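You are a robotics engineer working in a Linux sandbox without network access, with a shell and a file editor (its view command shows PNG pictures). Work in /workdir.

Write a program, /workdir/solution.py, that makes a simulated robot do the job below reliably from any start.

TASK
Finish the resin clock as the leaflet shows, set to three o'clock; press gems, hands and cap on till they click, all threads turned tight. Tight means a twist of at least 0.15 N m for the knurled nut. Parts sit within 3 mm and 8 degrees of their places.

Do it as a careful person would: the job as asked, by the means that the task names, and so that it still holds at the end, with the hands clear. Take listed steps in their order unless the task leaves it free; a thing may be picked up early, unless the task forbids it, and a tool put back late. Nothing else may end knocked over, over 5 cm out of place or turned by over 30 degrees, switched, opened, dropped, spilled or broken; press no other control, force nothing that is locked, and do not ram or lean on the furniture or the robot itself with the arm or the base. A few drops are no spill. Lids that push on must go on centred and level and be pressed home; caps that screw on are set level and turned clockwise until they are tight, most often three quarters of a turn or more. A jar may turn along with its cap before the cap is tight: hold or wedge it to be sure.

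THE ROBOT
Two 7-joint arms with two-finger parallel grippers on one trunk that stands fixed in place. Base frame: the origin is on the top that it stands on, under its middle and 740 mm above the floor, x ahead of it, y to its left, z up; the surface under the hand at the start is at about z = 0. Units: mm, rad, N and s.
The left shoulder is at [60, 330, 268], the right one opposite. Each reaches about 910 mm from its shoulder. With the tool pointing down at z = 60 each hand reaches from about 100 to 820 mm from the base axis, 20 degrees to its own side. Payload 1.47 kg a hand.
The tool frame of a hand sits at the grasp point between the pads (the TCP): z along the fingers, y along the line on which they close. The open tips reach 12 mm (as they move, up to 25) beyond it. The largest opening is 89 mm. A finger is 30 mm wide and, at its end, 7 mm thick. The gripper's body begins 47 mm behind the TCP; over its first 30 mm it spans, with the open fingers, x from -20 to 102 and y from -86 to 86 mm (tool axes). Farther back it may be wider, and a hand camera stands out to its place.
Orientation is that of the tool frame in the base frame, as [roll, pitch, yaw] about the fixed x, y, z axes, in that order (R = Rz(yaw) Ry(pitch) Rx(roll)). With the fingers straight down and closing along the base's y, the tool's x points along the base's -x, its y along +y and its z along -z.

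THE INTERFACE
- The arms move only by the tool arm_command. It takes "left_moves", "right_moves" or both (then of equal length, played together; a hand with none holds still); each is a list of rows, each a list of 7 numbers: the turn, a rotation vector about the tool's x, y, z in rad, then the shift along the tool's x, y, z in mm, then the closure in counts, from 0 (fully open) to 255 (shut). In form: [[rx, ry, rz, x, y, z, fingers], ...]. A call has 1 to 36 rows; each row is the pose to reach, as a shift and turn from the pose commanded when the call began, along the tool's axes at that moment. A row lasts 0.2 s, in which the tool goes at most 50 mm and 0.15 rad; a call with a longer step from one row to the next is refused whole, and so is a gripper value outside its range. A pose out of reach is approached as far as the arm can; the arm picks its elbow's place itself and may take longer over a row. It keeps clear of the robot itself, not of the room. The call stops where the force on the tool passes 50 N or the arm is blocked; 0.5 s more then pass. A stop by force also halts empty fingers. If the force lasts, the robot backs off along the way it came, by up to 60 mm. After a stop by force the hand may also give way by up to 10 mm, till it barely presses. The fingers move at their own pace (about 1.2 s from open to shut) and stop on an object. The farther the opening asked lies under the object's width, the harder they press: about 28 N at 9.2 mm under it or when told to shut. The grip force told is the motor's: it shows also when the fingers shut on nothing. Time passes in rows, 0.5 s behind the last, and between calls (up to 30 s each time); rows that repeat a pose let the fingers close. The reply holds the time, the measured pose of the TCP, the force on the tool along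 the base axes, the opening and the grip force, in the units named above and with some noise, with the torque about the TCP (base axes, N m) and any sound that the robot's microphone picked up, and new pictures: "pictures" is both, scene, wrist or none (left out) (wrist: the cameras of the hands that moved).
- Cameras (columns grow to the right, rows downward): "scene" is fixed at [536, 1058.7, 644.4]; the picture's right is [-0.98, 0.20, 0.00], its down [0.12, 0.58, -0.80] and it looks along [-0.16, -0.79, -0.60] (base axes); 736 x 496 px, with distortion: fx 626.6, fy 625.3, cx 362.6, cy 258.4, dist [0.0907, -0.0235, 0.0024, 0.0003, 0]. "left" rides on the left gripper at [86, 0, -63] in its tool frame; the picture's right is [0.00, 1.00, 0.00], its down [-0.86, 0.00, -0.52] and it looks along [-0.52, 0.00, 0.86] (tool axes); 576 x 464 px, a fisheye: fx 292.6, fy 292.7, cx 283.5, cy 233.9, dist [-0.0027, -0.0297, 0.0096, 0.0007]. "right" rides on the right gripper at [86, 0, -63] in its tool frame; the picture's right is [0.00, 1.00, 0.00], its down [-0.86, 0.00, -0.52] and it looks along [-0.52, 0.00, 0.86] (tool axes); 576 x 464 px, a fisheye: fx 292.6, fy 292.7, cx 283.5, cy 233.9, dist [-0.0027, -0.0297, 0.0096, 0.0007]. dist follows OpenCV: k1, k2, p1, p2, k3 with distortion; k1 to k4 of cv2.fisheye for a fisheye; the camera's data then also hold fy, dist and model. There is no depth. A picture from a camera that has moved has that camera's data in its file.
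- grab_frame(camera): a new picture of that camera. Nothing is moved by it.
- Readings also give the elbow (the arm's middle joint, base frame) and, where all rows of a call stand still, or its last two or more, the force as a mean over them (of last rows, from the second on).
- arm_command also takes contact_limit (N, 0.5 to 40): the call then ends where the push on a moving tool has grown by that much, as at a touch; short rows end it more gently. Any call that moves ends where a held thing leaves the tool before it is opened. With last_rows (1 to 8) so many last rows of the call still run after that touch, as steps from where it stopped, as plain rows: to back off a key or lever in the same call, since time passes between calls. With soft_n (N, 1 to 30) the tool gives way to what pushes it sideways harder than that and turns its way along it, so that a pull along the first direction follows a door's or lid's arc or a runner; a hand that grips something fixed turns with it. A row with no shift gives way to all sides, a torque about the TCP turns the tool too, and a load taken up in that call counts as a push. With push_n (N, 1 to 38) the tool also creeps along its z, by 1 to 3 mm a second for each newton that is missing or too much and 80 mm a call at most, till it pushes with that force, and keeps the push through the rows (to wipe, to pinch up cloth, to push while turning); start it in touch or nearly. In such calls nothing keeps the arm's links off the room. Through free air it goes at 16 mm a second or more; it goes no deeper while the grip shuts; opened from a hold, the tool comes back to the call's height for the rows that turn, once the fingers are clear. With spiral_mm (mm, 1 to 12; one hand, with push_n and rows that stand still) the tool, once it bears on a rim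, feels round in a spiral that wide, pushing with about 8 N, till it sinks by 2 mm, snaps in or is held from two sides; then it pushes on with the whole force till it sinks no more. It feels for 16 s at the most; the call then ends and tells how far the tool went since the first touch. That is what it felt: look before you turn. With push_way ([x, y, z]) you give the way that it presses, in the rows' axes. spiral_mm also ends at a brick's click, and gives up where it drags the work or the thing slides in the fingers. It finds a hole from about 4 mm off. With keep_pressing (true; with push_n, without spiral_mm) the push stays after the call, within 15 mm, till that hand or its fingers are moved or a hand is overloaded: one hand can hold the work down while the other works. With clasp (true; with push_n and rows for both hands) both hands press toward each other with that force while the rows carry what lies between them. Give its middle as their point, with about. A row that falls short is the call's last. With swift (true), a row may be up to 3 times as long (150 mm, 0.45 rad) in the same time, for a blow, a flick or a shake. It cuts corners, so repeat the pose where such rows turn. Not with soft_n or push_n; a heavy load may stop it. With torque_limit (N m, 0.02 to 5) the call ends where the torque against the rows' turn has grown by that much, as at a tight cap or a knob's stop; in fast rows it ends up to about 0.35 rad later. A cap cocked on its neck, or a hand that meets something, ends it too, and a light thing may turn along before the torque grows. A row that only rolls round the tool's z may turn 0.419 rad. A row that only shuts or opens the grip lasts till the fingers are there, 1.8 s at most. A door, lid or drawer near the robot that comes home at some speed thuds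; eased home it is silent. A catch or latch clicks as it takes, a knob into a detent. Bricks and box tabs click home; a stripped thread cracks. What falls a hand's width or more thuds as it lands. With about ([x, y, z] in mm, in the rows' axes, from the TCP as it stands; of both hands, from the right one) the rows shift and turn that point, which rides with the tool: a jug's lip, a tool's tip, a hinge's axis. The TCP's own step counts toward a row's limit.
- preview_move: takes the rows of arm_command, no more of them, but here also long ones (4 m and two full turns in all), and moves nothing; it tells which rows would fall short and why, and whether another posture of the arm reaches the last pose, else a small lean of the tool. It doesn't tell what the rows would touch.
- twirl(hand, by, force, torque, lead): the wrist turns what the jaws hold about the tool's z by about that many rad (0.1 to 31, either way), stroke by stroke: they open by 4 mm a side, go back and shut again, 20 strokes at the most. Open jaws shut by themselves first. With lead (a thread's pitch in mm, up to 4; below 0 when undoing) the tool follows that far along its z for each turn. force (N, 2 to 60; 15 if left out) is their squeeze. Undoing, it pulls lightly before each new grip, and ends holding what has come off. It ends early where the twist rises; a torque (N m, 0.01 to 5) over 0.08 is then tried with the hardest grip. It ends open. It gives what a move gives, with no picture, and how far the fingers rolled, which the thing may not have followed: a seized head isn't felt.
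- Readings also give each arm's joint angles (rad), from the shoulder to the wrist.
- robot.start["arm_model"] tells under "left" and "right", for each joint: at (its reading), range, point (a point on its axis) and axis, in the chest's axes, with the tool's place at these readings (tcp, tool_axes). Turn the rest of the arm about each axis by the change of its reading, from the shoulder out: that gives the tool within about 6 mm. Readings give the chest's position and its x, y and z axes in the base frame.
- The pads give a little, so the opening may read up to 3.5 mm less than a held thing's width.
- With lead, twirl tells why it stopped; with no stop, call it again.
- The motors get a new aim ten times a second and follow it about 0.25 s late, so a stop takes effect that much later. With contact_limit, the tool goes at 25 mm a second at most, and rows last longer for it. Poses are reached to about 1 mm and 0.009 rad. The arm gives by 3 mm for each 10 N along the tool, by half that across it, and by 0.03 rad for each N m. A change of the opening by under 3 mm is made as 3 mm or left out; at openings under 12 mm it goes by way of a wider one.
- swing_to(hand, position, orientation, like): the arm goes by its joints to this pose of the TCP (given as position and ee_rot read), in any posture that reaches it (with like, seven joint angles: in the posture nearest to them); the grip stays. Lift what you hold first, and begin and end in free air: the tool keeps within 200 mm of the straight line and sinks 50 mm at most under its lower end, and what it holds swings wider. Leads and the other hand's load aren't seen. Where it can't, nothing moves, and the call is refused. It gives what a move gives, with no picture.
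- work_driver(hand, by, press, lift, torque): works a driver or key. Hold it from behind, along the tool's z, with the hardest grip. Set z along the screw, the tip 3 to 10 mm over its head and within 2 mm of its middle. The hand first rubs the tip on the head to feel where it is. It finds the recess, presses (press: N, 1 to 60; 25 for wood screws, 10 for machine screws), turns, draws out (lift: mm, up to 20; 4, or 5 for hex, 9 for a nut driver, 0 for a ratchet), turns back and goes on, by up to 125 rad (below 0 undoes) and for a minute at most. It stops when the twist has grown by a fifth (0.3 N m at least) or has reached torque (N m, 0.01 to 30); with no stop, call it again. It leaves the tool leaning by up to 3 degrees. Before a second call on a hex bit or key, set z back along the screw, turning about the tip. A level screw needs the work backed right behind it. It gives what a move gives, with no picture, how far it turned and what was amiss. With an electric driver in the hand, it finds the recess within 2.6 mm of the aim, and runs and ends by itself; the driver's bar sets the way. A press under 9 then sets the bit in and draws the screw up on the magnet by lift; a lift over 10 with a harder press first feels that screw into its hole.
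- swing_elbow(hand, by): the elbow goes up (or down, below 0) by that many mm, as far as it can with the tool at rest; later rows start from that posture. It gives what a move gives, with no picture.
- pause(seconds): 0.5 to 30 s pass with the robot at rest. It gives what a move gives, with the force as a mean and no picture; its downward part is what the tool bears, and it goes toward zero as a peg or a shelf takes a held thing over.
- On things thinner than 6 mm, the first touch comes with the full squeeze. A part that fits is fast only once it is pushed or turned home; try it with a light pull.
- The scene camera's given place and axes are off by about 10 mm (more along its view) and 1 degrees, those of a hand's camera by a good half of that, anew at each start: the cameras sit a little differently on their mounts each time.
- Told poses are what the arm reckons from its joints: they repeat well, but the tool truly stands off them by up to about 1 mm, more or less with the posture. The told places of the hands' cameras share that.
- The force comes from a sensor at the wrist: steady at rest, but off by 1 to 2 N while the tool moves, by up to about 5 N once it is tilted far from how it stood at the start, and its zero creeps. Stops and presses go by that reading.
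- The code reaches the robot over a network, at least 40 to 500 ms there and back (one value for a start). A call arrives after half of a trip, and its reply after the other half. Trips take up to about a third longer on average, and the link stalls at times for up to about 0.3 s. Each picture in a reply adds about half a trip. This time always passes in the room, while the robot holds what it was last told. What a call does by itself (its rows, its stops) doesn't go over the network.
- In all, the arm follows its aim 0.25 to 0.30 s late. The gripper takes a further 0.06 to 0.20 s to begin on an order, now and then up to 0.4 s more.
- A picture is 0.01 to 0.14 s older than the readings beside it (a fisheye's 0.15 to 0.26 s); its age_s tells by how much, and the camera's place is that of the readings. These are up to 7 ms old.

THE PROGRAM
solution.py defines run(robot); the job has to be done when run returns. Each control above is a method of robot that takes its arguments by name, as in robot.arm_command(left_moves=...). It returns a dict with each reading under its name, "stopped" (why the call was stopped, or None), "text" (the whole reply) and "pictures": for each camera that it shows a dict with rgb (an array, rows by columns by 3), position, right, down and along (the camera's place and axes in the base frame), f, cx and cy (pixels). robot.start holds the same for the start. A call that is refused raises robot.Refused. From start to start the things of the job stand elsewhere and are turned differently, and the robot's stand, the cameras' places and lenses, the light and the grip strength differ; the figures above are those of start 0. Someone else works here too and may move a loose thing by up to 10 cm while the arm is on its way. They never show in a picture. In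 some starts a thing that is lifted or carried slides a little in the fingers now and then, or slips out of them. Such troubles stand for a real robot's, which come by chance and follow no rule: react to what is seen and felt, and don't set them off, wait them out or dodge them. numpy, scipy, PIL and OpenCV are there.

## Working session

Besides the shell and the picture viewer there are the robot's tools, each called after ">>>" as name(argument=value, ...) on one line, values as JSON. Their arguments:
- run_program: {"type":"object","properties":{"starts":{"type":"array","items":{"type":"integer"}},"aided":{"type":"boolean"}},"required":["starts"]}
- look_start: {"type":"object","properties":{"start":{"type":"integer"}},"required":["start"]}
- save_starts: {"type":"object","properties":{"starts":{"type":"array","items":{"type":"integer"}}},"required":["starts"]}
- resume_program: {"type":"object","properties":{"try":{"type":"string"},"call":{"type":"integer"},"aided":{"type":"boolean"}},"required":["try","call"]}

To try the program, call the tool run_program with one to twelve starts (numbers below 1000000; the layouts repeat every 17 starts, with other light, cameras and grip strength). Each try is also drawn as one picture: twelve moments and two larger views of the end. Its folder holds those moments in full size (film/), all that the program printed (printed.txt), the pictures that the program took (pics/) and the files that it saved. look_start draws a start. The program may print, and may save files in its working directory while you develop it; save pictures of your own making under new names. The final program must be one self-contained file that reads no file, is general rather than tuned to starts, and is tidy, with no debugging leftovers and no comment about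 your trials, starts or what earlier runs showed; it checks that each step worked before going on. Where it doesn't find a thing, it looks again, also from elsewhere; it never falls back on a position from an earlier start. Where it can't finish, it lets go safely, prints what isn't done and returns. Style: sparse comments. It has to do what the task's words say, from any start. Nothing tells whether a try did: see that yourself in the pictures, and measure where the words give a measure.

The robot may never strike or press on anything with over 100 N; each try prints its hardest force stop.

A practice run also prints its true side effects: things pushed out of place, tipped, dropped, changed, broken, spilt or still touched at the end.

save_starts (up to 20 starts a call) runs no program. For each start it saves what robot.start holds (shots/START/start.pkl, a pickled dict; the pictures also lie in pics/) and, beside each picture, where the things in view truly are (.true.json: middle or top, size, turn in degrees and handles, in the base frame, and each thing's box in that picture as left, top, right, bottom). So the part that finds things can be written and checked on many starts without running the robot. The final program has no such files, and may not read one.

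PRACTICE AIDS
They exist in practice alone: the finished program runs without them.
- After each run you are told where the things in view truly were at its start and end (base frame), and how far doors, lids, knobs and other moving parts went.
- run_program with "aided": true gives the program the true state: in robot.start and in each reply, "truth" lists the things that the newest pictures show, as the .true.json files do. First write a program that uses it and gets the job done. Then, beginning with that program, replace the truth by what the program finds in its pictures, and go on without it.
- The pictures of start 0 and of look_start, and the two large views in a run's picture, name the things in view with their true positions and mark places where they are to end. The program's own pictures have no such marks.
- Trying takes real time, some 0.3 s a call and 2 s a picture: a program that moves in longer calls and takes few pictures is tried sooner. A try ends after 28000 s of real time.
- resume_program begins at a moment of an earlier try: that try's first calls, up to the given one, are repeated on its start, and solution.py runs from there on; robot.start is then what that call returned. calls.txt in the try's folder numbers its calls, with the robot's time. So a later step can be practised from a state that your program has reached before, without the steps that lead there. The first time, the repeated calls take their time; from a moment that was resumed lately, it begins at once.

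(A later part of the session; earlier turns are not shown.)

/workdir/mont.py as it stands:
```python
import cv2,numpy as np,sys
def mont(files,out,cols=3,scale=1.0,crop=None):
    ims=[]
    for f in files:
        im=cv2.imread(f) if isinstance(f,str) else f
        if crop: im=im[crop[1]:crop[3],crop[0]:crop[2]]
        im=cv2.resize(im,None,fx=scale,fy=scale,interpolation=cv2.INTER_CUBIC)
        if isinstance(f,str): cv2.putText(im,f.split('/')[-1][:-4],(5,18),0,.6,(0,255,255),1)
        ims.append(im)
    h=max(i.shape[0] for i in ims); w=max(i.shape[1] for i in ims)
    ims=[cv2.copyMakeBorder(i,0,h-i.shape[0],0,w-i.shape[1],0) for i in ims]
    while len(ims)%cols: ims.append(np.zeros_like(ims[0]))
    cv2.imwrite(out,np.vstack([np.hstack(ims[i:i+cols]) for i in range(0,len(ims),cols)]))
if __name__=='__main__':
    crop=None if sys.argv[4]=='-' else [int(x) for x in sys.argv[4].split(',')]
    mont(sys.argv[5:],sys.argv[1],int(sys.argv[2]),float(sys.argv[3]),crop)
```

>>> run_program(starts=[13], aided=true)

```text
start 13: the program ran to its end; ended at 82 s after 47 calls; force stops 0; side effects: none; picture: runs/005_start13/film.png
truly, at the start (base frame, mm): pink rosette middle [165.0, 12.0, 4.0], turned -163.0 degrees; red gem middle [703.0, 314.0, 11.0], turned -98.0 degrees; red gem middle [366.0, 368.0, 11.0], turned 60.0 degrees; black gem middle [253.0, 391.0, 11.0], turned 102.0 degrees; orange gem middle [473.0, 421.0, 11.0], turned -4.0 degrees; orange gem middle [620.0, 277.0, 8.0], turned 115.0 degrees; black gem middle [605.0, 228.0, 11.0], turned -154.0 degrees; green gem middle [653.0, 303.0, 11.0], turned -4.0 degrees; green gem middle [791.0, 398.0, 11.0], turned -17.0 degrees; black gem middle [602.0, 549.0, 11.0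], turned 56.0 degrees; purple gem middle [401.0, 409.0, 11.0], turned 66.0 degrees; purple gem middle [368.0, 497.0, 11.0], turned 45.0 degrees; black gem middle [337.0, 400.0, 11.0], turned 179.0 degrees; knurled nut middle [265.0, 99.0, 5.0], turned -116.0 degrees; hour hand middle [37.0, 170.0, 5.0], turned -92.0 degrees; minute hand middle [283.0, 5.0, 5.0], turned 21.0 degrees
truly, at the end (base frame, mm): pink rosette middle [165.0, 12.0, 4.0], turned -163.0 degrees; red gem middle [703.0, 314.0, 11.0], turned -98.0 degrees; red gem middle [366.0, 368.0, 11.0], turned 60.0 degrees; black gem middle [253.0, 391.0, 11.0], turned 102.0 degrees; orange gem middle [473.0, 421.0, 11.0], turned -4.0 degrees; orange gem middle [620.0, 277.0, 8.0], turned 115.0 degrees; black gem middle [605.0, 228.0, 11.0], turned -154.0 degrees; green gem middle [653.0, 303.0, 11.0], turned -4.0 degrees; green gem middle [791.0, 398.0, 11.0], turned -17.0 degrees; black gem middle [602.0, 549.0, 11.0], turned 56.0 degrees; purple gem middle [510.0, 166.0, 36.0], turned 67.0 degrees; purple gem middle [510.0, 216.0, 35.0], turned 45.0 degrees; black gem middle [337.0, 400.0, 11.0], turned 179.0 degrees; knurled nut middle [265.0, 99.0, 5.0], turned -116.0 degrees; hour hand middle [37.0, 170.0, 5.0], turned -92.0 degrees; minute hand middle [283.0, 5.0, 5.0], turned 21.0 degrees
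nd would fall short: row 2 (row 2: the arm would meet the robot's body; short by 149.0 mm and 0.0 rad; no clear posture reaches the last pose from here)", 'left hand would fall short': "row 2 (row 2: the arm would meet the robot's body; short by 149.0 mm and 0.0 rad; no clear posture reaches the last pose from here)", 'truth': [{'name': 'pink rosette', 'centre': [165.0, 12.0, 4.0], 'size': [45.0, 45.0, 8.0], 'yaw': -163.0, 'tilt': 0, 'foot_top_z': [0.0, 8.0]}, {'name': 'red gem', 'centre': [703.0, 314.0, 11.0], 'size': [18.0, 18.0, 21.0], 'yaw': -98.0, 'tilt': 0, 'foot_top_z': [0.0, 21.0]}, {'name': 'red gem', 'centre': [366.0, 368.0, 11.0], 'size': [18.0, 18.0, 21.0], 'yaw': 60.0, 'tilt': 0, 'foot_top_z': [0.0, 21.0]}, {'name': 'black gem', 'centre': [253.0, 391.0, 11.0], 'size': [22.0, 22.0, 21.0], 'yaw': 102.0, 'tilt': 0, 'foot_top_z': [0.0, 21.0]}, {'name': 'orange gem', 'centre': [473.0, 421.0, 11.0], 'size': [18.0, 18.0, 21.0], 'yaw': -4.0, 'tilt': 180, 'foot_top_z': [0.0, 21.0]}, {'name': 'orange gem', 'centre': [620.0, 277.0, 8.0], 'size': [18.0, 18.0, 21.0], 'yaw': 115.0, 'tilt': 53, 'foot_top_z': [-6.0, 23.0]}, {'name': 'black gem', 'centre': [605.0, 228.0, 11.0], 'size': [22.0, 22.0, 21.0], 'yaw': -154.0, 'tilt': 90, 'foot_top_z': [-2.0, 23.0]}, {'name': 'green gem', 'centre': [653.0, 303.0, 11.0], 'size': [18.0, 18.0, 21.0], 'yaw': -4.0, 'tilt': 0, 'foot_top_z': [0.0, 21.0]}, {'name': 'green gem', 'centre': [791.0, 398.0, 11.0], 'size': [18.0, 18.0, 21.0], 'yaw': -17.0, 'tilt': 0, 'foot_top_z': [0.0, 21.0]}, {'name': 'black gem', 'centre': [602.0, 549.0, 11.0], 'size': [22.0, 22.0, 21.0], 'yaw': 56.0, 'tilt': 0, 'foot_top_z': [0.0, 21.0]}, {'name': 'purple gem', 'centre': [510.0, 166.0, 36.0], 'size': [18.0, 18.0, 21.0], 'yaw': 67.0, 'tilt': 0, 'foot_top_z':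 [25.0, 46.0]}, {'name': 'purple gem', 'centre': [510.0, 216.0, 35.0], 'size': [18.0, 18.0, 21.0], 'yaw': 45.0, 'tilt': 0, 'foot_top_z': [24.0, 45.0]}, {'name': 'black gem', 'centre': [337.0, 400.0, 11.0], 'size': [22.0, 22.0, 21.0], 'yaw': 179.0, 'tilt': 0, 'foot_top_z': [0.0, 21.0]}, {'name': 'knurled nut', 'centre': [265.0, 99.0, 5.0], 'size': [24.0, 24.0, 9.0], 'yaw': -116.0, 'tilt': 0, 'foot_top_z': [0.0, 9.0]}, {'name': 'hour hand', 'centre': [37.0, 170.0, 5.0], 'size': [64.0, 16.0, 9.0], 'yaw': -92.0, 'tilt': 0, 'foot_top_z': [0.0, 9.0]}, {'name': 'minute hand', 'centre': [283.0, 5.0, 5.0], 'size': [16.0, 88.0, 9.0], 'yaw': 21.0, 'tilt': 0, 'foot_top_z': [0.0, 9.0]}], 'pictures': {}}
```

```bash
cd /workdir; head -n -1 runs/005_start13/printed.txt | cut -c1-520 | sed 's/wrist_//g; s/finger_//g'; python3 mont.py v/a.png 5 1.3 150,130,420,400 $(ls runs/005_start13/pics/*_left.png | tail -n +2)
```

```text
right move [ 300 -250  300] err [ 0.4 -0.4 -0.1] [ 0. -0. -0.] None 2.7
left move [401 409 120] err [-0.2 -0.2 -0.2] [0.001 0.    0.002] None 4.8
    t: 6.2 | position: [400.8, 408.9, 119.9] | force: [-0.2, 0.1, 0.1] | mean force: [-0.04, 0.07, 0.17] | torque: [-0.01, -0.02, 0.01] | gap: 72.0 | grip_force: 0.1
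    t: 7.6 | position: [400.8, 408.9, 119.9] | force: [0.1, -0.2, 0.0] | mean force: [-0.05, 0.05, 0.15] | torque: [0.04, 0.01, 0.01] | gap: 54.0 | grip_force: 0.1
    t: 8.9 | position: [400.8, 408.9, 119.9] | force: [0.3, -0.1, -0.1] | mean force: [-0.06, 0.06, 0.15] | torque: [0.02, 0.04, 0.0] | gap: 36.7 | grip_force: 0.1
    t: 10.4 | position: [400.8, 408.9, 119.8] | force: [0.0, 0.1, 0.3] | mean force: [-0.08, 0.08, 0.13] | torque: [-0.01, 0.01, 0.01] | gap: 30.1 | grip_force: 0.0
    t: 11.7 | position: [400.8, 409.0, 119.8] | force: [0.2, 0.3, 0.0] | mean force: [-0.06, 0.03, 0.11] | torque: [-0.04, 0.03, 0.0] | gap: 22.9 | grip_force: 0.1
    t: 13.0 | position: [400.8, 409.0, 119.7] | force: [-0.1, 0.1, 0.2] | mean force: [-0.09, 0.07, 0.12] | torque: [-0.01, -0.01, 0.0] | gap: 16.0 | grip_force: 0.0
    t: 14.2 | position: [401.1, 408.9, 120.7] | force: [0.0, 0.0, 0.0] | mean force: [-0.05, -0.02, 0.02] | torque: [0.01, -0.01, -0.01] | gap: 7.9 | grip_force: 0.0
    t: 15.4 | position: [401.1, 408.9, 120.7] | force: [0.0, -0.2, -0.1] | mean force: [0.01, -0.01, -0.03] | torque: [0.03, 0.0, -0.01] | gap: 0.0 | grip_force: 22.6
left move [330 470 120] err [ 0.2  0.1 -0.6] [0.001 0.    0.002] None 17.3
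left move [330 470 120] err [0.1 0.2 0.2] [0.001 0.    0.002] None 18.6
left move [330 470 120] err [0.  0.1 0.1] [ 0.001 -0.    -0.008] None 20.0
left move [330 470 120] err [0.  0.2 0.1] [0.    0.    0.002] None 21.3
    t: 22.5 | position: [330.0, 470.2, 120.1] | force: [0.3, -0.1, -0.2] | torque: [0.03, 0.05, 0.01] | gap: 0.0 | grip_force: 22.7
    t: 23.6 | position: [329.5, 469.3, 120.3] | force: [0.0, 0.1, -0.1] | torque: [-0.01, 0.0, 0.0] | gap: 0.0 | grip_force: 22.4
    t: 24.8 | position: [328.6, 469.8, 120.1] | force: [0.1, -0.2, 0.1] | torque: [0.03, 0.02, 0.0] | gap: 0.0 | grip_force: 21.9
left move [310 500  35] err [ 0.4 -0.8 -0.8] [-0.002 -0.     0.002] None 26.5
left move [310 500  15] err [ 0.5 -0.3  9.5] [0.    0.    0.002] stopped in row 7 (left hand): the force on the tool changed by as much as was asked; the commanded pose now lies on the row's line, as far along as the tool got 28.8
    t: 28.8 | position: [310.5, 499.7, 24.5] | force: [0.3, 0.3, 0.7] | torque: [-0.01, 0.01, -0.01] | gap: 0.0 | grip_force: 22.9 | stopped in row 7 (left hand): the force on the tool changed by as much as was asked; the commanded pose now lies on the row's line, as far along as the tool got
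    t: 30.0 | position: [310.5, 499.7, 24.5] | force: [0.1, 0.1, 0.5] | mean force: [0.35, 0.01, 0.46] | torque: [-0.01, 0.0, -0.01] | gap: 0.0 | grip_force: 23.2
left move [310 500  35] err [-0.3  0.3  0. ] [0.    0.    0.002] None 31.4
left move [310 500  15] err [ 0.1  0.6 10.4] [0.    0.    0.002] stopped in row 7 (left hand): the force on the tool changed by as much as was asked; the commanded pose now lies on the row's line, as far along as the tool got 33.5
    t: 33.5 | position: [310.1, 500.6, 25.4] | force: [0.1, 0.1, 0.9] | torque: [0.0, 0.01, -0.01] | gap: 20.9 | grip_force: 0.1 | stopped in row 7 (left hand): the force on the tool changed by as much as was asked; the commanded pose now lies on the row's line, as far along as the tool got
left move [310 500  80] err [ 0.1 -0.3  0.1] [-0.004  0.    -0.008] None 35.1
left move [368 497  80] err [-0.1  0.   0. ] [-0.004 -0.     0.002] None 36.8
left move [368.  497.   35.5] err [-0.3  0.3 -0.1] [ 0.002 -0.002  0.004] None 38.6
left move [368.  497.   35.5] err [-0.3  0.4  0. ] [ 0.002 -0.004  0.004] None 40.0
    t: 41.6 | position: [367.7, 497.4, 35.4] | force: [-0.1, -0.1, 0.3] | mean force: [-0.02, -0.13, 0.14] | torque: [0.0, -0.01, 0.01] | gap: 17.6 | grip_force: 27.8
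left move [368 497 100] err [ 0.8 -0.2  0.3] [0.004 0.005 0.004] None 43.3
    t: 43.3 | position: [368.8, 496.8, 100.3] | force: [-0.2, 0.2, -0.5] | mean force: [-0.22, -0.27, 0.19] | torque: [-0.02, -0.03, 0.0] | gap: 17.6 | grip_force: 27.8
left move [509.8 214.9 102. ] err [0.1 0.2 0. ] [-0.006  0.002 -0.001] None 46.2
left move [509.8 214.9  72. ] err [-0.1 -0.1  0. ] [ 0.002 -0.004  0.   ] None 47.6
left move [509.8 214.9  72. ] err [-0.1 -0.1  0.1] [ 0.002 -0.004  0.   ] None 48.9
left move [509.8 214.9  56. ] err [0.2 0.1 9.6] [ 0.002 -0.002  0.   ] stopped in row 10 (left hand): the force on the tool changed by as much as was asked; the commanded pose now lies on the row's line, as far along as the tool got 51.8
    t: 51.8 | position: [510.0, 215.0, 65.6] | force: [-0.1, 0.2, 0.0] | torque: [-0.02, -0.01, 0.01] | gap: 17.6 | grip_force: 27.8 | stopped in row 10 (left hand): the force on the tool changed by as much as was asked; the commanded pose now lies on the row's line, as far along as the tool got
    t: 54.5 | position: [510.2, 215.0, 59.7] | force: [-7.5, -0.2, 16.2] | mean force: [-5.84, -0.04, 12.84] | torque: [-0.04, 0.12, 0.02] | gap: 17.6 | grip_force: 27.4 | heard: snap
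    t: 57.4 | position: [510.4, 215.1, 59.7] | force: [-14.2, -0.3, 30.9] | mean force: [-13.76, -0.29, 29.63] | torque: [0.01, 0.39, -0.01] | gap: 17.6 | grip_force: 27.5
    t: 59.7 | position: [509.7, 215.3, 59.6] | force: [0.3, -0.2, 0.0] | mean force: [0.01, -0.15, 0.21] | torque: [0.03, 0.05, 0.0] | gap: 36.7 | grip_force: 0.2
left move [509.8 214.9 112. ] err [ -0.3   0.1 -11.2] [-0.001 -0.007  0.002] None 61.4
[{'name': 'purple gem', 'centre': [401.0, 409.0, 11.0], 'size': [18.0, 18.0, 21.0], 'yaw': 66.0, 'tilt': 0, 'foot_top_z': [0.0, 21.0]}, {'name': 'purple gem', 'centre': [509.0, 215.0, 35.0], 'size': [18.0, 18.0, 21.0], 'yaw': 45.0, 'tilt': 0, 'foot_top_z': [24.0, 45.0]}]
left move [401 409 100] err [ 0.  -0.3  0. ] [ 0.002 -0.002 -0.   ] None 63.9
left move [401.  409.   35.5] err [0.6 0.  0.1] [-0.001  0.002  0.002] None 66.0
    t: 67.5 | position: [401.6, 408.9, 35.5] | force: [0.0, 0.0, 0.2] | mean force: [-0.03, -0.09, 0.21] | torque: [0.01, 0.0, 0.0] | gap: 18.0 | grip_force: 27.9
left move [401 409 100] err [ 0.1  0.3 -0.2] [-0.001  0.002  0.001] None 69.1
left move [511.9 165.7 102. ] err [-1.5 -0.6  0.1] [-0.002  0.002 -0.006] None 71.7
left move [511.9 165.7  72. ] err [0.8 0.4 0.3] [ 0.002 -0.004  0.002] None 73.0
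left move [511.9 165.7  56. ] err [ 0.1  0.6 11.1] [ 0.002 -0.004  0.002] stopped in row 9 (left hand): the force on the tool changed by as much as was asked; the commanded pose now lies on the row's line, as far along as the tool got 75.5
    t: 75.5 | position: [512.0, 166.3, 67.1] | force: [-0.3, -0.3, 0.4] | torque: [0.05, 0.04, 0.01] | gap: 18.0 | grip_force: 27.9 | stopped in row 9 (left hand): the force on the tool changed by as much as was asked; the commanded pose now lies on the row's line, as far along as the tool got
    t: 78.6 | position: [511.2, 166.2, 60.9] | force: [-1.0, 0.1, 1.0] | mean force: [-3.75, 0.49, 8.65] | torque: [0.02, 0.01, 0.0] | gap: 18.0 | grip_force: 27.8 | the left tool went since the first touch: [-1.6, 0.1, -6.7] | stopped in row 5 (left hand): it sank and bears again, or is held from two sides; the commanded pose is now the measured one
    t: 80.1 | position: [511.3, 166.3, 60.8] | force: [0.1, -0.2, -0.1] | mean force: [-0.19, -0.23, 0.25] | torque: [0.03, 0.02, 0.0] | gap: 36.7 | grip_force: 0.1
left move [511.9 165.7 112. ] err [-0.9  0.1 -0.6] [-0.002 -0.002 -0.004] None 81.7
[{'name': 'purple gem', 'centre': [510.0, 166.0, 36.0], 'size': [18.0, 18.0, 21.0], 'yaw': 67.0, 'tilt': 0, 'foot_top_z': [25.0, 46.0]}, {'name': 'purple gem', 'centre': [510.0, 216.0, 35.0], 'size': [18.0, 18.0, 21.0], 'yaw': 45.0, 'tilt': 0, 'foot_top_z': [24.0, 45.0]}]
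dict_keys(['stopped', 'text', 't', 'left_position', 'left_ee_rot', 'left_force', 'left_mean force', 'left_torque', 'left_gap', 'left_grip_force', 'left_joint angles', 'left_elbow', 'right_position', 'right_ee_rot', 'right_force', 'right_mean force', 'right_torque', 'right_gap', 'right_grip_force', 'right_joint angles', 'right_elbow', "left joints allow a turn about the tool's z of", 'chest position', 'chest axes', 'truth', 'pictures'])
```

View /workdir/v/a.png

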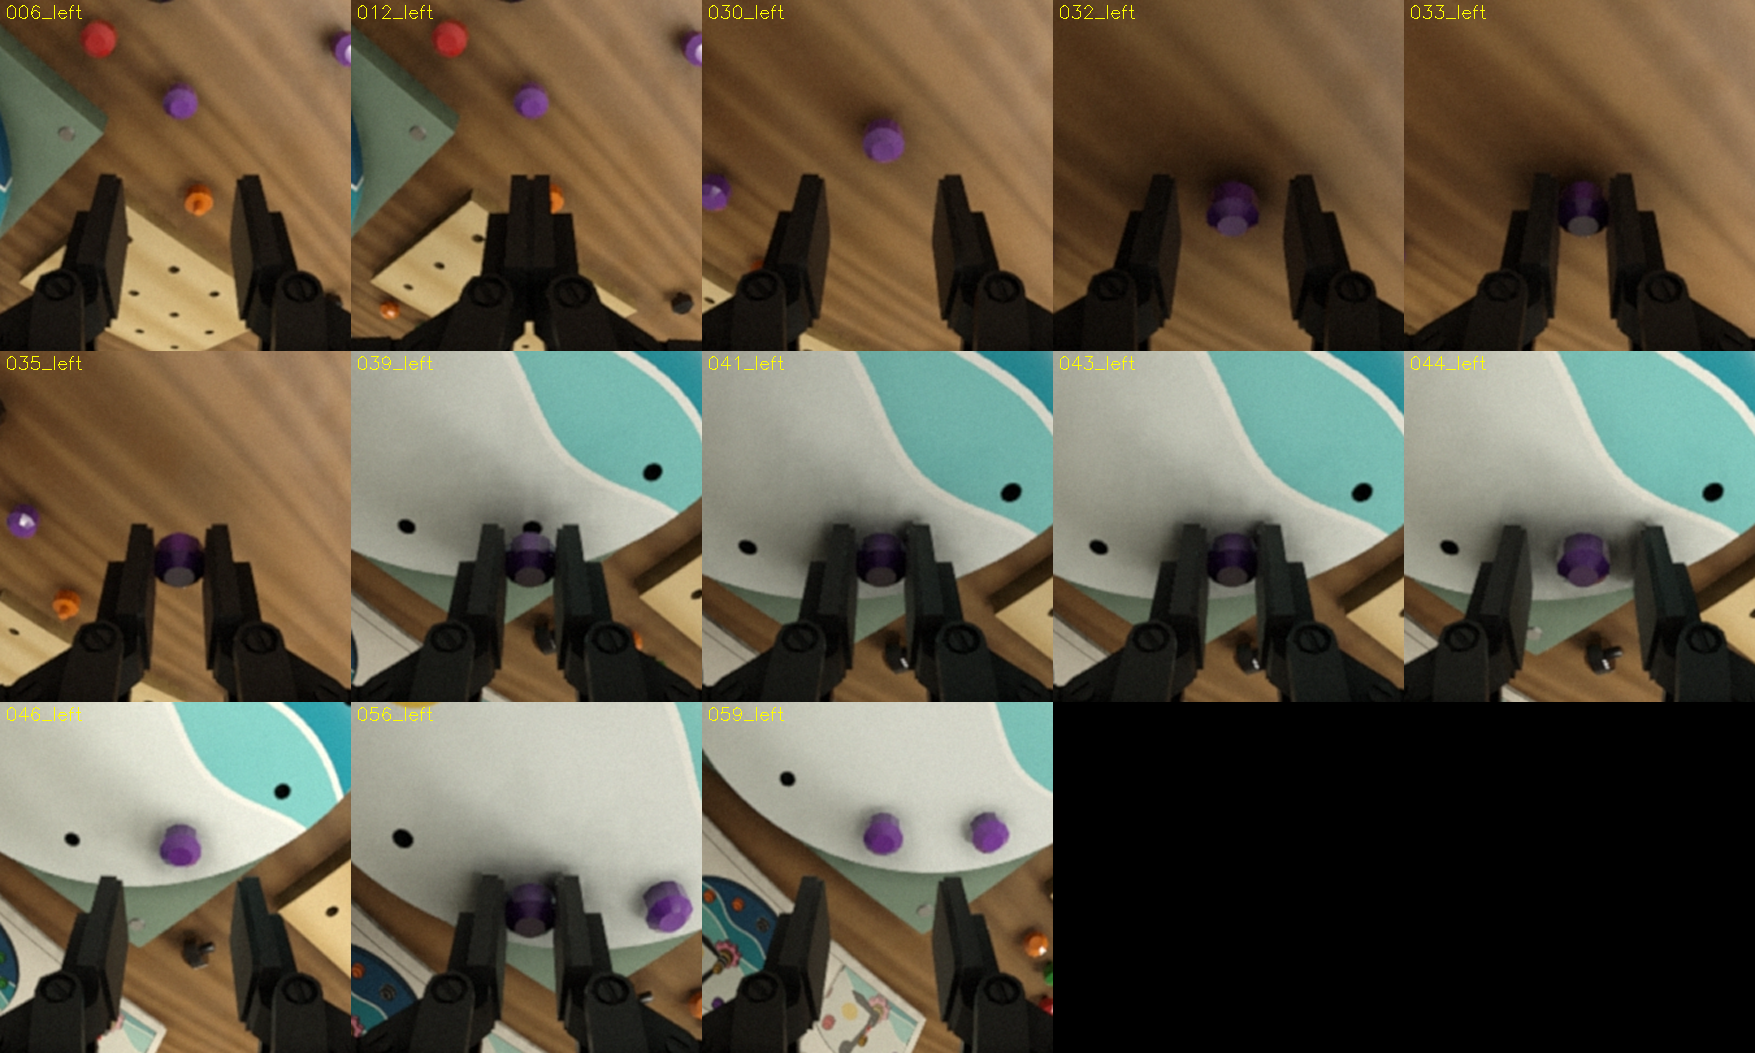

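```bash
cd /workdir; mkdir -p src; cat > src/a_base.py <<'EOF'
"""Finishes the resin clock as its leaflet shows. Units: mm, rad, N."""
import cv2
import numpy as np
from scipy import ndimage
from scipy.optimize import least_squares, minimize
from scipy.spatial.transform import Rotation

UP = np.array([0.0, 0.0, 1.0])
TOOL_DOWN = np.diag([-1.0, 1.0, -1.0])
SHOULDER = {'left': np.array([60.0, 330.0]), 'right': np.array([60.0, -330.0])}
SIDE = {'left': 1, 'right': -1}
TIP = 25.0
OPEN = 89.0
SHUT = 0.0

DIAL_Z, DIAL_R, HOLE_R = 32.0, 118.0, 95.0
SPINDLE_TOP = 76.0


class Trouble(Exception):
    pass


def unit(v):
    return v / np.linalg.norm(v)


def wrap(angle, period=2 * np.pi):
    return (angle + period / 2) % period - period / 2


def turn(vector):
    return Rotation.from_rotvec(vector).as_matrix()


def heading(angle):
    return np.array([np.cos(angle), np.sin(angle), 0.0])


def bearing(v):
    return float(np.arctan2(v[1], v[0]))


def at_height(p, z):
    return np.array([p[0], p[1], z])


def tool(yaw, lean=0.0):
    """Fingers down with the camera looking toward yaw; a positive lean swings the tips toward yaw."""
    return turn(UP * yaw) @ turn([0, -lean, 0]) @ TOOL_DOWN


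def split(R):
    """Yaw and remaining tilt (a rotation vector) of a tool orientation."""
    x, y, z, w = Rotation.from_matrix(R @ TOOL_DOWN).as_quat()
    yaw = wrap(2 * np.arctan2(z, w))
    return yaw, Rotation.from_matrix(tool(yaw).T @ R).as_rotvec()


def ramp(x, low, high):
    return np.clip((x - low) / (high - low), 0, 1)


class View:
    """A picture with its camera; mount is a correction (shift, turn) in the camera's axes."""

    def __init__(self, picture, mount=None):
        self.picture = picture
        self.rgb = picture['rgb']
        u, _, vt = np.linalg.svd(np.array([picture['right'], picture['down'], picture['along']], float).T)
        self.R, self.p = u @ vt, np.array(picture['position'], float)
        if mount is not None:
            self.p, self.R = self.p + self.R @ mount[:3], self.R @ turn(mount[3:])
        self.focal = np.array([picture['f'], picture['fy']])
        self.centre = np.array([picture['cx'], picture['cy']])
        self.k = np.array(picture['dist'], float)

    def stretch(self, angle):
        s = angle * angle
        return 1 + s * (self.k[0] + s * (self.k[1] + s * (self.k[2] + s * self.k[3])))

    def project(self, points):
        q = (np.asarray(points, float) - self.p) @ self.R
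        r = np.hypot(q[..., 0], q[..., 1]) + 1e-9
        angle = np.minimum(np.arctan2(r, q[..., 2]), 1.45)
        return self.centre + self.focal * q[..., :2] * (angle * self.stretch(angle) / r)[..., None]

    def ray(self, pixels):
        q = (np.asarray(pixels, float) - self.centre) / self.focal
        r = np.linalg.norm(q, axis=-1) + 1e-9
        angle = r
        for _ in range(10):
            angle = r / self.stretch(angle)
        return np.concatenate([q * (np.sin(angle) / r)[..., None], np.cos(angle)[..., None]], -1) @ self.R.T

    def hit(self, pixels, z):
        v = self.ray(pixels)
        return self.p + v * ((z - self.p[2]) / np.minimum(v[..., 2], -1e-3))[..., None]

    def sample(self, points, image=None):
        m = self.project(points).astype(np.float32)
        return cv2.remap(self.rgb if image is None else image, m[..., 0], m[..., 1], cv2.INTER_LINEAR)

    def free(self):
        """Pixels that show the room, not the lens's rim or the open gripper."""
        v, u = np.indices(self.rgb.shape[:2])
        u, v = (u - self.centre[0]) / self.focal[0], (v - self.centre[1]) / self.focal[1]
        return (np.hypot(u, v) < 1.0) & (v < 0.5) & ((v < 0.08) | (np.abs(u) < 0.26))


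class Arm:
    def __init__(self, rig, side):
        self.rig, self.side = rig, side
        self.opening = OPEN
        self.mount = np.zeros(6)

    def read(self, name):
        return np.array(self.rig.reply[f'{self.side}_{name}'], float)

    @property
    def R(self):
        return Rotation.from_euler('xyz', self.read('ee_rot')).as_matrix()

    @property
    def tip(self):
        return self.read('position') + self.R[:, 2] * TIP

    @property
    def gap(self):
        return float(self.read('finger_gap'))

    def counts(self):
        return 255 if self.opening <= SHUT else float(np.clip((89.3 - self.opening) / 0.35, 0, 255))

    def twist(self, tip, yaw):
        """The last joint's share of a yaw, zero in the middle of its range."""
        return wrap(yaw - bearing(tip[:2] - SHOULDER[self.side]) - np.pi)

    def route(self, stops, speed=45.0, spin=0.13):
        """Poses (tip, R) in small steps through the stops, turning the way the wrist has room for."""
        tip, (yaw, tilt) = self.tip, split(self.R)
        joint = SIDE[self.side] * self.read('joint angles')[6]
        twist = joint + wrap(self.twist(tip, yaw) - joint)
        poses = []
        for goal, R in stops:
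            goal_yaw, goal_tilt = split(R)
            sweep = wrap(bearing(goal[:2] - SHOULDER[self.side]) - bearing(tip[:2] - SHOULDER[self.side]))
            change = wrap(goal_yaw - yaw)
            if abs(twist + change - sweep) > max(np.pi, abs(twist) + 0.15):
                change -= 2 * np.pi * np.sign(twist + change - sweep)
            turning = abs(change) + np.linalg.norm(goal_tilt - tilt)
            n = int(max(1, np.ceil((np.linalg.norm(goal - tip) + TIP * turning) / speed), np.ceil(turning / spin)))
            for s in np.arange(1, n + 1) / n:
                poses.append((tip + s * (goal - tip), tool(yaw + s * change) @ turn(tilt + s * (goal_tilt - tilt))))
            tip, yaw, tilt, twist = goal, yaw + change, goal_tilt, twist + change - sweep
        return poses

    def rows(self, poses):
        p0, R0 = self.read('position'), self.R
        return [[*map(float, Rotation.from_matrix(R0.T @ R).as_rotvec()), *map(float, R0.T @ (tip - R[:, 2] * TIP - p0)),
                 self.counts()] for tip, R in poses]

    def command(self, rows, look=False, **options):
        reply = self.rig.call('arm_command', **{f'{self.side}_moves': rows}, pictures='wrist' if look else 'none', **options)
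        return View(reply['pictures'][self.side], self.mount) if look else None

    def follow(self, poses, look=False, **options):
        while True:
            n = min(len(poses), 22)
            rows, poses = self.rows(poses[:n]), poses[n:]
            view = self.command(rows + rows[-1:] * (2 if look and not poses else 0), look and not poses, **options)
            if not poses:
                return view
            if self.rig.reply['stopped'] or self.rig.fell_short():
                return self.look() if look else None

    def move(self, tip, R, look=False, speed=45.0, **options):
        return self.follow(self.route([(np.asarray(tip, float), R)], speed), look, **options)

    def settle(self, tip, R, within=0.5):
        for _ in range(4):
            if np.linalg.norm(self.tip - tip) < within and np.linalg.norm(self.R - R) < 0.025:
                break
            self.move(tip, R, speed=20)

    def hold_still(self, rows=1, **options):
        return self.command([[0.0] * 6 + [self.counts()]] * rows, **options)

    def grip(self, opening, look=False):
        self.opening = opening
        return self.hold_still(look=look)

    def look(self):
        return self.hold_still(look=True)


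class Rig:
    def __init__(self, robot):
        self.robot, self.reply = robot, robot.start
        self.arms = {side: Arm(self, side) for side in SIDE}

    def call(self, name, **arguments):
        self.reply = getattr(self.robot, name)(**arguments)
        return self.reply

    def fell_short(self):
        return 'out of reach' in self.reply['text']

    def heard(self):
        return str(self.reply.get('heard', ''))


class Dial:
    """The dial's middle and the direction of its twelve."""

    def __init__(self, x, y, yaw):
        self.centre, self.yaw = np.array([x, y, DIAL_Z]), yaw

    def toward(self, hour):
        return self.yaw - hour * np.pi / 6

    def hole(self, hour):
        return self.centre + HOLE_R * heading(self.toward(hour))

    def holes(self):
        return np.array([self.hole(hour) for hour in range(12)])

    def point(self, right, up, z=DIAL_Z):
        """Points given as on the leaflet: toward the three and toward the twelve."""
        right, up = np.asarray(right, float)[..., None], np.asarray(up, float)[..., None]
        return at_height(self.centre, z) + right * heading(self.toward(3)) + up * heading(self.yaw)


def plane(middle, half, step, z):
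    """Points of a level square; rows run along x and columns along y."""
    s = np.arange(-half, half + step / 2, step)
    x, y = np.meshgrid(middle[0] + s, middle[1] + s, indexing='ij')
    return np.stack([x, y, np.full_like(x, z)], -1)


def rough_dial(views):
    """Matches the dial's half of blue sea and half of pale sky."""
    step = 5.0
    points = plane([400, 0], 700, step, DIAL_Z)
    votes, weight = np.zeros(points.shape[:2]), np.zeros(points.shape[:2])
    for view in views:
        rgb = view.sample(points, cv2.GaussianBlur(view.rgb, (0, 0), 1.2)).astype(float)
        w = view.sample(points, view.free().astype(np.float32)) / np.sum((points - view.p) ** 2, -1)
        votes += w * ramp((rgb[..., 2] - rgb[..., 0]) / (rgb.max(-1) + 10), 0.1, 0.25)
        weight += w
    blue = (votes / np.maximum(weight, 1e-12)).astype(np.float32)
    patch = plane([0, 0], 150, step, 0)
    radius = np.linalg.norm(patch, axis=-1)
    best = (0, None)
    for yaw in np.radians(np.arange(0, 360, 5)):
        sea = (radius < DIAL_R) & (patch @ heading(yaw) < 9)
        score = cv2.filter2D(blue, -1, np.where(sea, 1.0, -0.7 * (radius < 150)) / sea.sum())
        i = np.unravel_index(score.argmax(), score.shape)
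        if score[i] > max(best[0], 0.3):
            best = (score[i], Dial(*points[i][:2], yaw))
    return best[1]


def dark_spots(view, middle):
    """Pixels at the centres of hole-sized dark spots around the dial."""
    step = 0.5
    points = plane(middle, 150, step, DIAL_Z)
    level = view.sample(points, view.rgb.max(-1)).astype(np.float32)
    around = cv2.morphologyEx(cv2.GaussianBlur(level, (0, 0), 1.5), cv2.MORPH_CLOSE, np.ones((25, 25), np.uint8))
    seen = view.sample(points, view.free().astype(np.uint8)) > 0
    labels, _ = ndimage.label(cv2.GaussianBlur(level, (0, 0), 1) < 0.55 * around)
    spots = []
    for i, box in enumerate(ndimage.find_objects(labels), 1):
        blob = labels[box] == i
        if 12 < blob.sum() * step ** 2 < 60 and max(blob.shape) * step < 10.5 and seen[box].all():
            spots.append(view.project(points[box][blob].mean(0)))
    return np.array(spots).reshape(-1, 2)


def ring_of_holes(spots, guess):
    """The dial whose holes agree with most of the spots, turned as near to the guess as they allow."""
    best = (5, None)
    for a in spots:
        for b in spots:
            chord = np.linalg.norm(b - a)
            if 40 < chord < 140:
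                middle = (a + b) / 2 + np.cross(UP, b - a) / chord * np.sqrt(HOLE_R ** 2 - chord ** 2 / 4)
                dial = Dial(*middle[:2], guess.yaw + wrap(bearing(a - middle) - guess.yaw, np.pi / 6))
                misses = np.linalg.norm(dial.holes()[:, None] - spots, axis=2).min(1)
                score = np.sum(ramp(misses, 12, 4))
                if score > best[0]:
                    best = (score, dial)
    return best[1]


def calibrate(views, guess):
    """The camera's mount and the dial's place, from views of the holes. Returns None if they disagree."""
    sightings = []
    for view in views:
        pixels = dark_spots(view, guess.centre)
        spots = view.hit(pixels, DIAL_Z)
        dial = ring_of_holes(spots, guess)
        if dial:
            misses = np.linalg.norm(dial.holes()[:, None] - spots, axis=2)
            hours = np.flatnonzero(misses.min(1) < 10)
            sightings.append((view.picture, hours, pixels[misses.argmin(1)[hours]]))
    if len(sightings) < 4:
        return None

    def errors(x):
        holes = Dial(*x[6:]).holes()
        return np.concatenate([(View(picture, x[:6]).project(holes[hours]) - pixels).ravel()
                               for picture, hours, pixels in sightings] + [x[:3] / 40, x[3:6] / 0.08])

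    fit = least_squares(errors, np.r_[np.zeros(6), guess.centre[:2], guess.yaw], loss='cauchy', f_scale=0.7, x_scale='jac')
    if np.median(np.abs(fit.fun)) > 0.8:
        return None
    return fit.x[:6], Dial(*fit.x[6:]), float(np.std(fit.fun))
EOF
cat > dev.py <<'EOF'
import numpy as np
def brief(r, h, tag=''):
    skip = ('chest', 'elbow', 'joint', 'ee_rot', 'wrist_force')
    other = 'right' if h == 'left' else 'left'
    print(tag, ' | '.join(l.replace(h + '_', '').replace('wrist_','').replace('finger_','') for l in r['text'].split('\n') if not any(k in l.split(':')[0] for k in skip) and not l.startswith(other + '_')).replace('the commanded pose now lies on the row\'s line, as far along as the tool got','').replace('the force on the tool changed by as much as was asked','touch'))
EOF
cat > solution.py <<'EOF'
import sys; sys.path.insert(0, '/workdir')
exec(open('/workdir/src/a_base.py').read())
from dev import brief
import pickle
def run(robot):
    rig = Rig(robot)
    views = []
    for side, arm in rig.arms.items():
        s = SIDE[side]
        views.append(View(robot.start['pictures'][side]))
        arm.move(at_height(arm.tip, 310), arm.R)
        for p, tw in (((380, 420 * s, 310), 0.6), ((380, 420 * s, 310), 2.6)):
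            p = np.array(p, float)
            yaw = bearing(p[:2] - SHOULDER[side]) + np.pi + tw * s
            views.append(arm.move(p, tool(yaw), look=True)); brief(rig.reply, side)
    guess = rough_dial(views)
    print(guess.centre, guess.yaw)
    dials = {}
    for side, arm in rig.arms.items():
        s = SIDE[side]
        az = bearing(guess.centre[:2] - SHOULDER[side]) + np.pi
        vs = [arm.move(at_height(guess.centre, 300), tool(az + 2.4 * s), look=True)]
        for tw, z in ((2.4, 130), (0.8, 130), (-0.8, 130), (-2.4, 130)):
            vs.append(arm.move(at_height(guess.centre, z), tool(az + tw * s), look=True)); brief(rig.reply, side)
        arm.mount, dials[side], err = calibrate(vs, guess)
        print(side, np.round(arm.mount, 4), dials[side].centre, dials[side].yaw, err)
        arm.move(at_height(guess.centre, 300), arm.R)
        p = np.array([250, 520 * s, 300.])
        arm.move(p, tool(bearing(p[:2] - SHOULDER[side]) + np.pi - 1.0 * s)); brief(rig.reply, side)
    pickle.dump({k: (a.mount, dials[k].centre, dials[k].yaw) for k, a in rig.arms.items()}, open('cal.pkl', 'wb'))
EOF
```

```text
(no output)
```

>>> run_program(starts=[12], aided=true)

```text
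start 12: the program crashed; ended at 6 s after 3 calls; force stops 0; side effects: none; picture: runs/006_start12/film.png
truly, at the start (base frame, mm): pink rosette middle [477.0, -366.0, 4.0], turned 74.0 degrees; red gem middle [136.0, -163.0, 11.0], turned -23.0 degrees; red gem middle [284.0, 53.0, 11.0], turned -152.0 degrees; black gem middle [234.0, -403.0, 11.0], turned 77.0 degrees; orange gem middle [186.0, 80.0, 11.0], turned -149.0 degrees; black gem middle [268.0, 156.0, 11.0], turned 146.0 degrees; green gem middle [373.0, -458.0, 11.0], turned 15.0 degrees; green gem middle [366.0, 3.0, 11.0], turned 134.0 degrees; black gem middle [177.0, -320.0, 11.0], turned 7.0 degrees; purple gem middle [243.0, 83.0, 11.0], turned 133.0 degrees; purple gem middle [251.0, 15.0, 11.0], turned -2.0 degrees; black gem middle [315.0, -18.0, 11.0], turned -26.0 degrees; knurled nut middle [530.0, -298.0, 5.0], turned 158.0 degrees; hour hand middle [651.0, -342.0, 5.0], turned -19.0 degrees; minute hand middle [324.0, -553.0, 5.0], turned -121.0 degrees; spindle cap middle [549.0, -410.0, 7.0], turned -123.0 degrees
truly, at the end (base frame, mm): pink rosette middle [477.0, -366.0, 4.0], turned 74.0 degrees; red gem middle [136.0, -163.0, 11.0], turned -23.0 degrees; red gem middle [284.0, 53.0, 11.0], turned -152.0 degrees; black gem middle [234.0, -403.0, 11.0], turned 77.0 degrees; orange gem middle [186.0, 80.0, 11.0], turned -149.0 degrees; orange gem middle [27.0, -90.0, 11.0], turned 42.0 degrees; black gem middle [268.0, 156.0, 11.0], turned 146.0 degrees; green gem middle [373.0, -458.0, 11.0], turned 15.0 degrees; green gem middle [366.0, 3.0, 11.0], turned 134.0 degrees; black gem middle [177.0, -320.0, 11.0], turned 7.0 degrees; purple gem middle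 [243.0, 83.0, 11.0], turned 133.0 degrees; purple gem middle [251.0, 15.0, 11.0], turned -2.0 degrees; black gem middle [315.0, -18.0, 11.0], turned -26.0 degrees; knurled nut middle [530.0, -298.0, 5.0], turned 158.0 degrees; hour hand middle [651.0, -342.0, 5.0], turned -19.0 degrees; minute hand middle [324.0, -553.0, 5.0], turned -121.0 degrees
Traceback (most recent call last):
  File "solution.py", line 15, in run
    views.append(arm.move(p, tool(yaw), look=True)); brief(rig.reply, side)
                 ~~~~~~~~^^^^^^^^^^^^^^^^^^^^^^^^^
  File "<string>", line 178, in move
  File "<string>", line 171, in follow
  File "<string>", line 164, in command
  File "<string>", line 203, in call
Refused: row 1 steps farther than a row can; nothing moved
```

```bash
cd /workdir; head -3 runs/006_start12/printed.txt | cut -c1-400; cat runs/006_start12/calls.txt; python3 - <<'EOF'
s=open('src/a_base.py').read()
s=s.replace("""            n = min(len(poses), 22)
            rows, poses = self.rows(poses[:n]), poses[n:]
""","""            poses = self.route(poses[:1]) + poses[1:]
            rows, poses = self.rows(poses[:22]), poses[22:]
""")
open('src/a_base.py','w').write(s)
s=open('solution.py').read()
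s=s.replace("    views = []\n","""    views = []
    oc = Rig.call
    def call(self, name, **a):
        r = oc(self, name, **a)
        for h in SIDE:
            if h + '_moves' in a: print('   ', len(a[h + '_moves']), np.round(a[h + '_moves'][-1], 2), r[h + '_joint angles'], r[h + '_ee_rot'], r[h + '_elbow'], [l for l in r['text'].split('\\n') if 'reach' in l or 'stopped' in l])
        return r
    Rig.call = call
""").replace("; brief(rig.reply, side)","")
open('solution.py','w').write(s)
EOF
```

```text
Traceback (most recent call last):
1 1.2 s arm_command
2 6.2 s arm_command
```

>>> run_program(starts=[12], aided=true)

```text
start 12: the program crashed; ended at 36 s after 13 calls; force stops 2, the hardest at 67 N; side effects: none; picture: runs/007_start12/film.png
truly, at the start (base frame, mm): pink rosette middle [477.0, -366.0, 4.0], turned 74.0 degrees; red gem middle [136.0, -163.0, 11.0], turned -23.0 degrees; red gem middle [284.0, 53.0, 11.0], turned -152.0 degrees; black gem middle [234.0, -403.0, 11.0], turned 77.0 degrees; orange gem middle [186.0, 80.0, 11.0], turned -149.0 degrees; black gem middle [268.0, 156.0, 11.0], turned 146.0 degrees; green gem middle [373.0, -458.0, 11.0], turned 15.0 degrees; green gem middle [366.0, 3.0, 11.0], turned 134.0 degrees; black gem middle [177.0, -320.0, 11.0], turned 7.0 degrees; purple gem middle [243.0, 83.0, 11.0], turned 133.0 degrees; purple gem middle [251.0, 15.0, 11.0], turned -2.0 degrees; black gem middle [315.0, -18.0, 11.0], turned -26.0 degrees; knurled nut middle [530.0, -298.0, 5.0], turned 158.0 degrees; hour hand middle [651.0, -342.0, 5.0], turned -19.0 degrees; minute hand middle [324.0, -553.0, 5.0], turned -121.0 degrees; spindle cap middle [549.0, -410.0, 7.0], turned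 -123.0 degrees
truly, at the end (base frame, mm): pink rosette middle [477.0, -366.0, 4.0], turned 74.0 degrees; red gem middle [136.0, -163.0, 11.0], turned -23.0 degrees; red gem middle [284.0, 53.0, 11.0], turned -152.0 degrees; black gem middle [234.0, -403.0, 11.0], turned 77.0 degrees; orange gem middle [186.0, 80.0, 11.0], turned -149.0 degrees; orange gem middle [27.0, -90.0, 11.0], turned 42.0 degrees; black gem middle [268.0, 156.0, 11.0], turned 146.0 degrees; green gem middle [373.0, -458.0, 11.0], turned 15.0 degrees; green gem middle [366.0, 3.0, 11.0], turned 134.0 degrees; black gem middle [177.0, -320.0, 11.0], turned 7.0 degrees; purple gem middle [243.0, 83.0, 11.0], turned 133.0 degrees; purple gem middle [251.0, 15.0, 11.0], turned -2.0 degrees; black gem middle [315.0, -18.0, 11.0], turned -26.0 degrees; knurled nut middle [530.0, -298.0, 5.0], turned 158.0 degrees; hour hand middle [651.0, -342.0, 5.0], turned -19.0 degrees; minute hand middle [324.0, -553.0, 5.0], turned -121.0 degrees
012] [-3.051, -0.018, -0.222] [-27.0, 343.0, 552.1] ['stopped in row 3 (left hand): the force on the tool passed its limit at 52 N (the readings are from after the stop); the commanded pose is now the measured one']
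    22 [   0.     -0.14   -2.72  -43.22 -117.17   13.47    0.86] [0.115, -0.48, 0.155, 2.19, -0.143, 1.438, 0.326] [-2.936, -0.054, 0.049] [-29.9, 332.0, 552.0] ['stopped in row 6 (left hand): the force on the tool passed its limit at 67 N (the readings are from after the stop); the commanded pose is now the measured one']
    1 [0.   0.   0.   0.   0.   0.   0.86] [0.108, -0.475, 0.14, 2.182, -0.103, 1.442, 0.344] [-2.981, -0.043, 0.096] [-28.0, 332.0, 552.1] []
    1 [-0.00e+00  0.00e+00  0.00e+00 -8.00e-02  2.00e-02 -3.94e+01  8.60e-01] [-1.058, -0.365, 0.525, 2.044, 0.182, 1.415, 2.552] [-3.14, 0.003, -3.142] [52.0, -263.0, 558.0] []
    20 [-0.000e+00 -0.000e+00 -2.270e+00  3.483e+01  6.869e+01 -1.000e-02
  8.600e-01] [-0.553, -0.511, 0.209, 2.203, 0.103, 1.442, 0.492] [-3.141, -0.002, -0.874] [-18.0, -269.0, 549.1] []
    18 [-0.   -0.    2.    0.17 -0.51 -0.2   0.86] [-0.998, -0.595, 0.525, 2.185, 0.288, 1.494, 2.3] [3.136, -0.002, -2.873] [14.1, -209.0, 535.8] []
[ 365. -220.   32.] 0.7853981633974483
    14 [-1.1000e-01 -1.4000e-01 -1.2300e+00 -7.5400e+01  4.8239e+02 -6.9260e+01
  8.6000e-01] [0.792, 0.698, 0.565, 0.846, -0.354, 1.676, 2.543] [-3.14, -0.002, 1.337] [196.0, 151.9, 464.1] []
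    6 [-0.000e+00 -0.000e+00  0.000e+00  2.000e-02 -1.260e+00  1.685e+02
  8.600e-01] [0.661, 0.682, 0.571, 1.393, -0.377, 1.18, 2.611] [-3.14, -0.002, 1.337] [215.1, 172.9, 467.9] []
    15 [-0.   -0.    1.6  -0.8   0.09  0.8   0.86] [0.503, 0.77, 0.827, 1.389, -0.578, 1.227, 1.117] [3.14, -0.003, -0.264] [242.2, 186.1, 454.0] []
    15 [-0.   -0.    1.6   0.61 -0.06 -0.7   0.86] [0.384, 0.904, 1.08, 1.363, -0.792, 1.332, -0.387] [-3.142, -0.003, -1.862] [270.1, 195.0, 430.2] []
    15 [-0.   -0.    1.6   0.21  0.35  0.6   0.86] [0.328, 1.038, 1.272, 1.339, -0.981, 1.443, -1.923] [3.14, -0.002, 2.815] [290.0, 199.1, 403.0] []
Traceback (most recent call last):
  File "solution.py", line 32, in run
    arm.mount, dials[side], err = calibrate(vs, guess)
    ^^^^^^^^^^^^^^^^^^^^^^^^^^^
TypeError: cannot unpack non-iterable NoneType object
```

```bash
cd /workdir; head -4 runs/007_start12/printed.txt | cut -c1-400; F=runs/007_start12/film; ls $F; python3 mont.py v/a.png 3 0.8 - $(ls $F/*.png | head -6) $(ls runs/007_start12/pics/*left.png | sed -n '2p;4p;5p')
```

```text
    3 [ 0.000e+00  0.000e+00  0.000e+00  0.000e+00  4.000e-02 -1.004e+02
  8.600e-01] [0.623, 0.284, 0.182, 1.379, -0.051, 1.484, -2.339] [-3.142, -0.002, 3.142] [161.0, 245.1, 534.9] []
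    22 [ 0.0000e+00  0.0000e+00 -2.8500e+00  5.5530e+01  3.3862e+02  1.1000e-01
  8.6000e-01] [0.195, -0.463, 0.016, 2.173, -0.054, 1.414, -0.099] [-3.079, -0.01, -0.318] [-22.0, 345.1, 553.8] []
00_0s.png
01_6s.png
02_6s.png
03_15s.png
04_15s.png
05_23s.png
06_23s.png
07_29s.png
08_29s.png
09_36s.png
10_36s.png
11_36s.png
```

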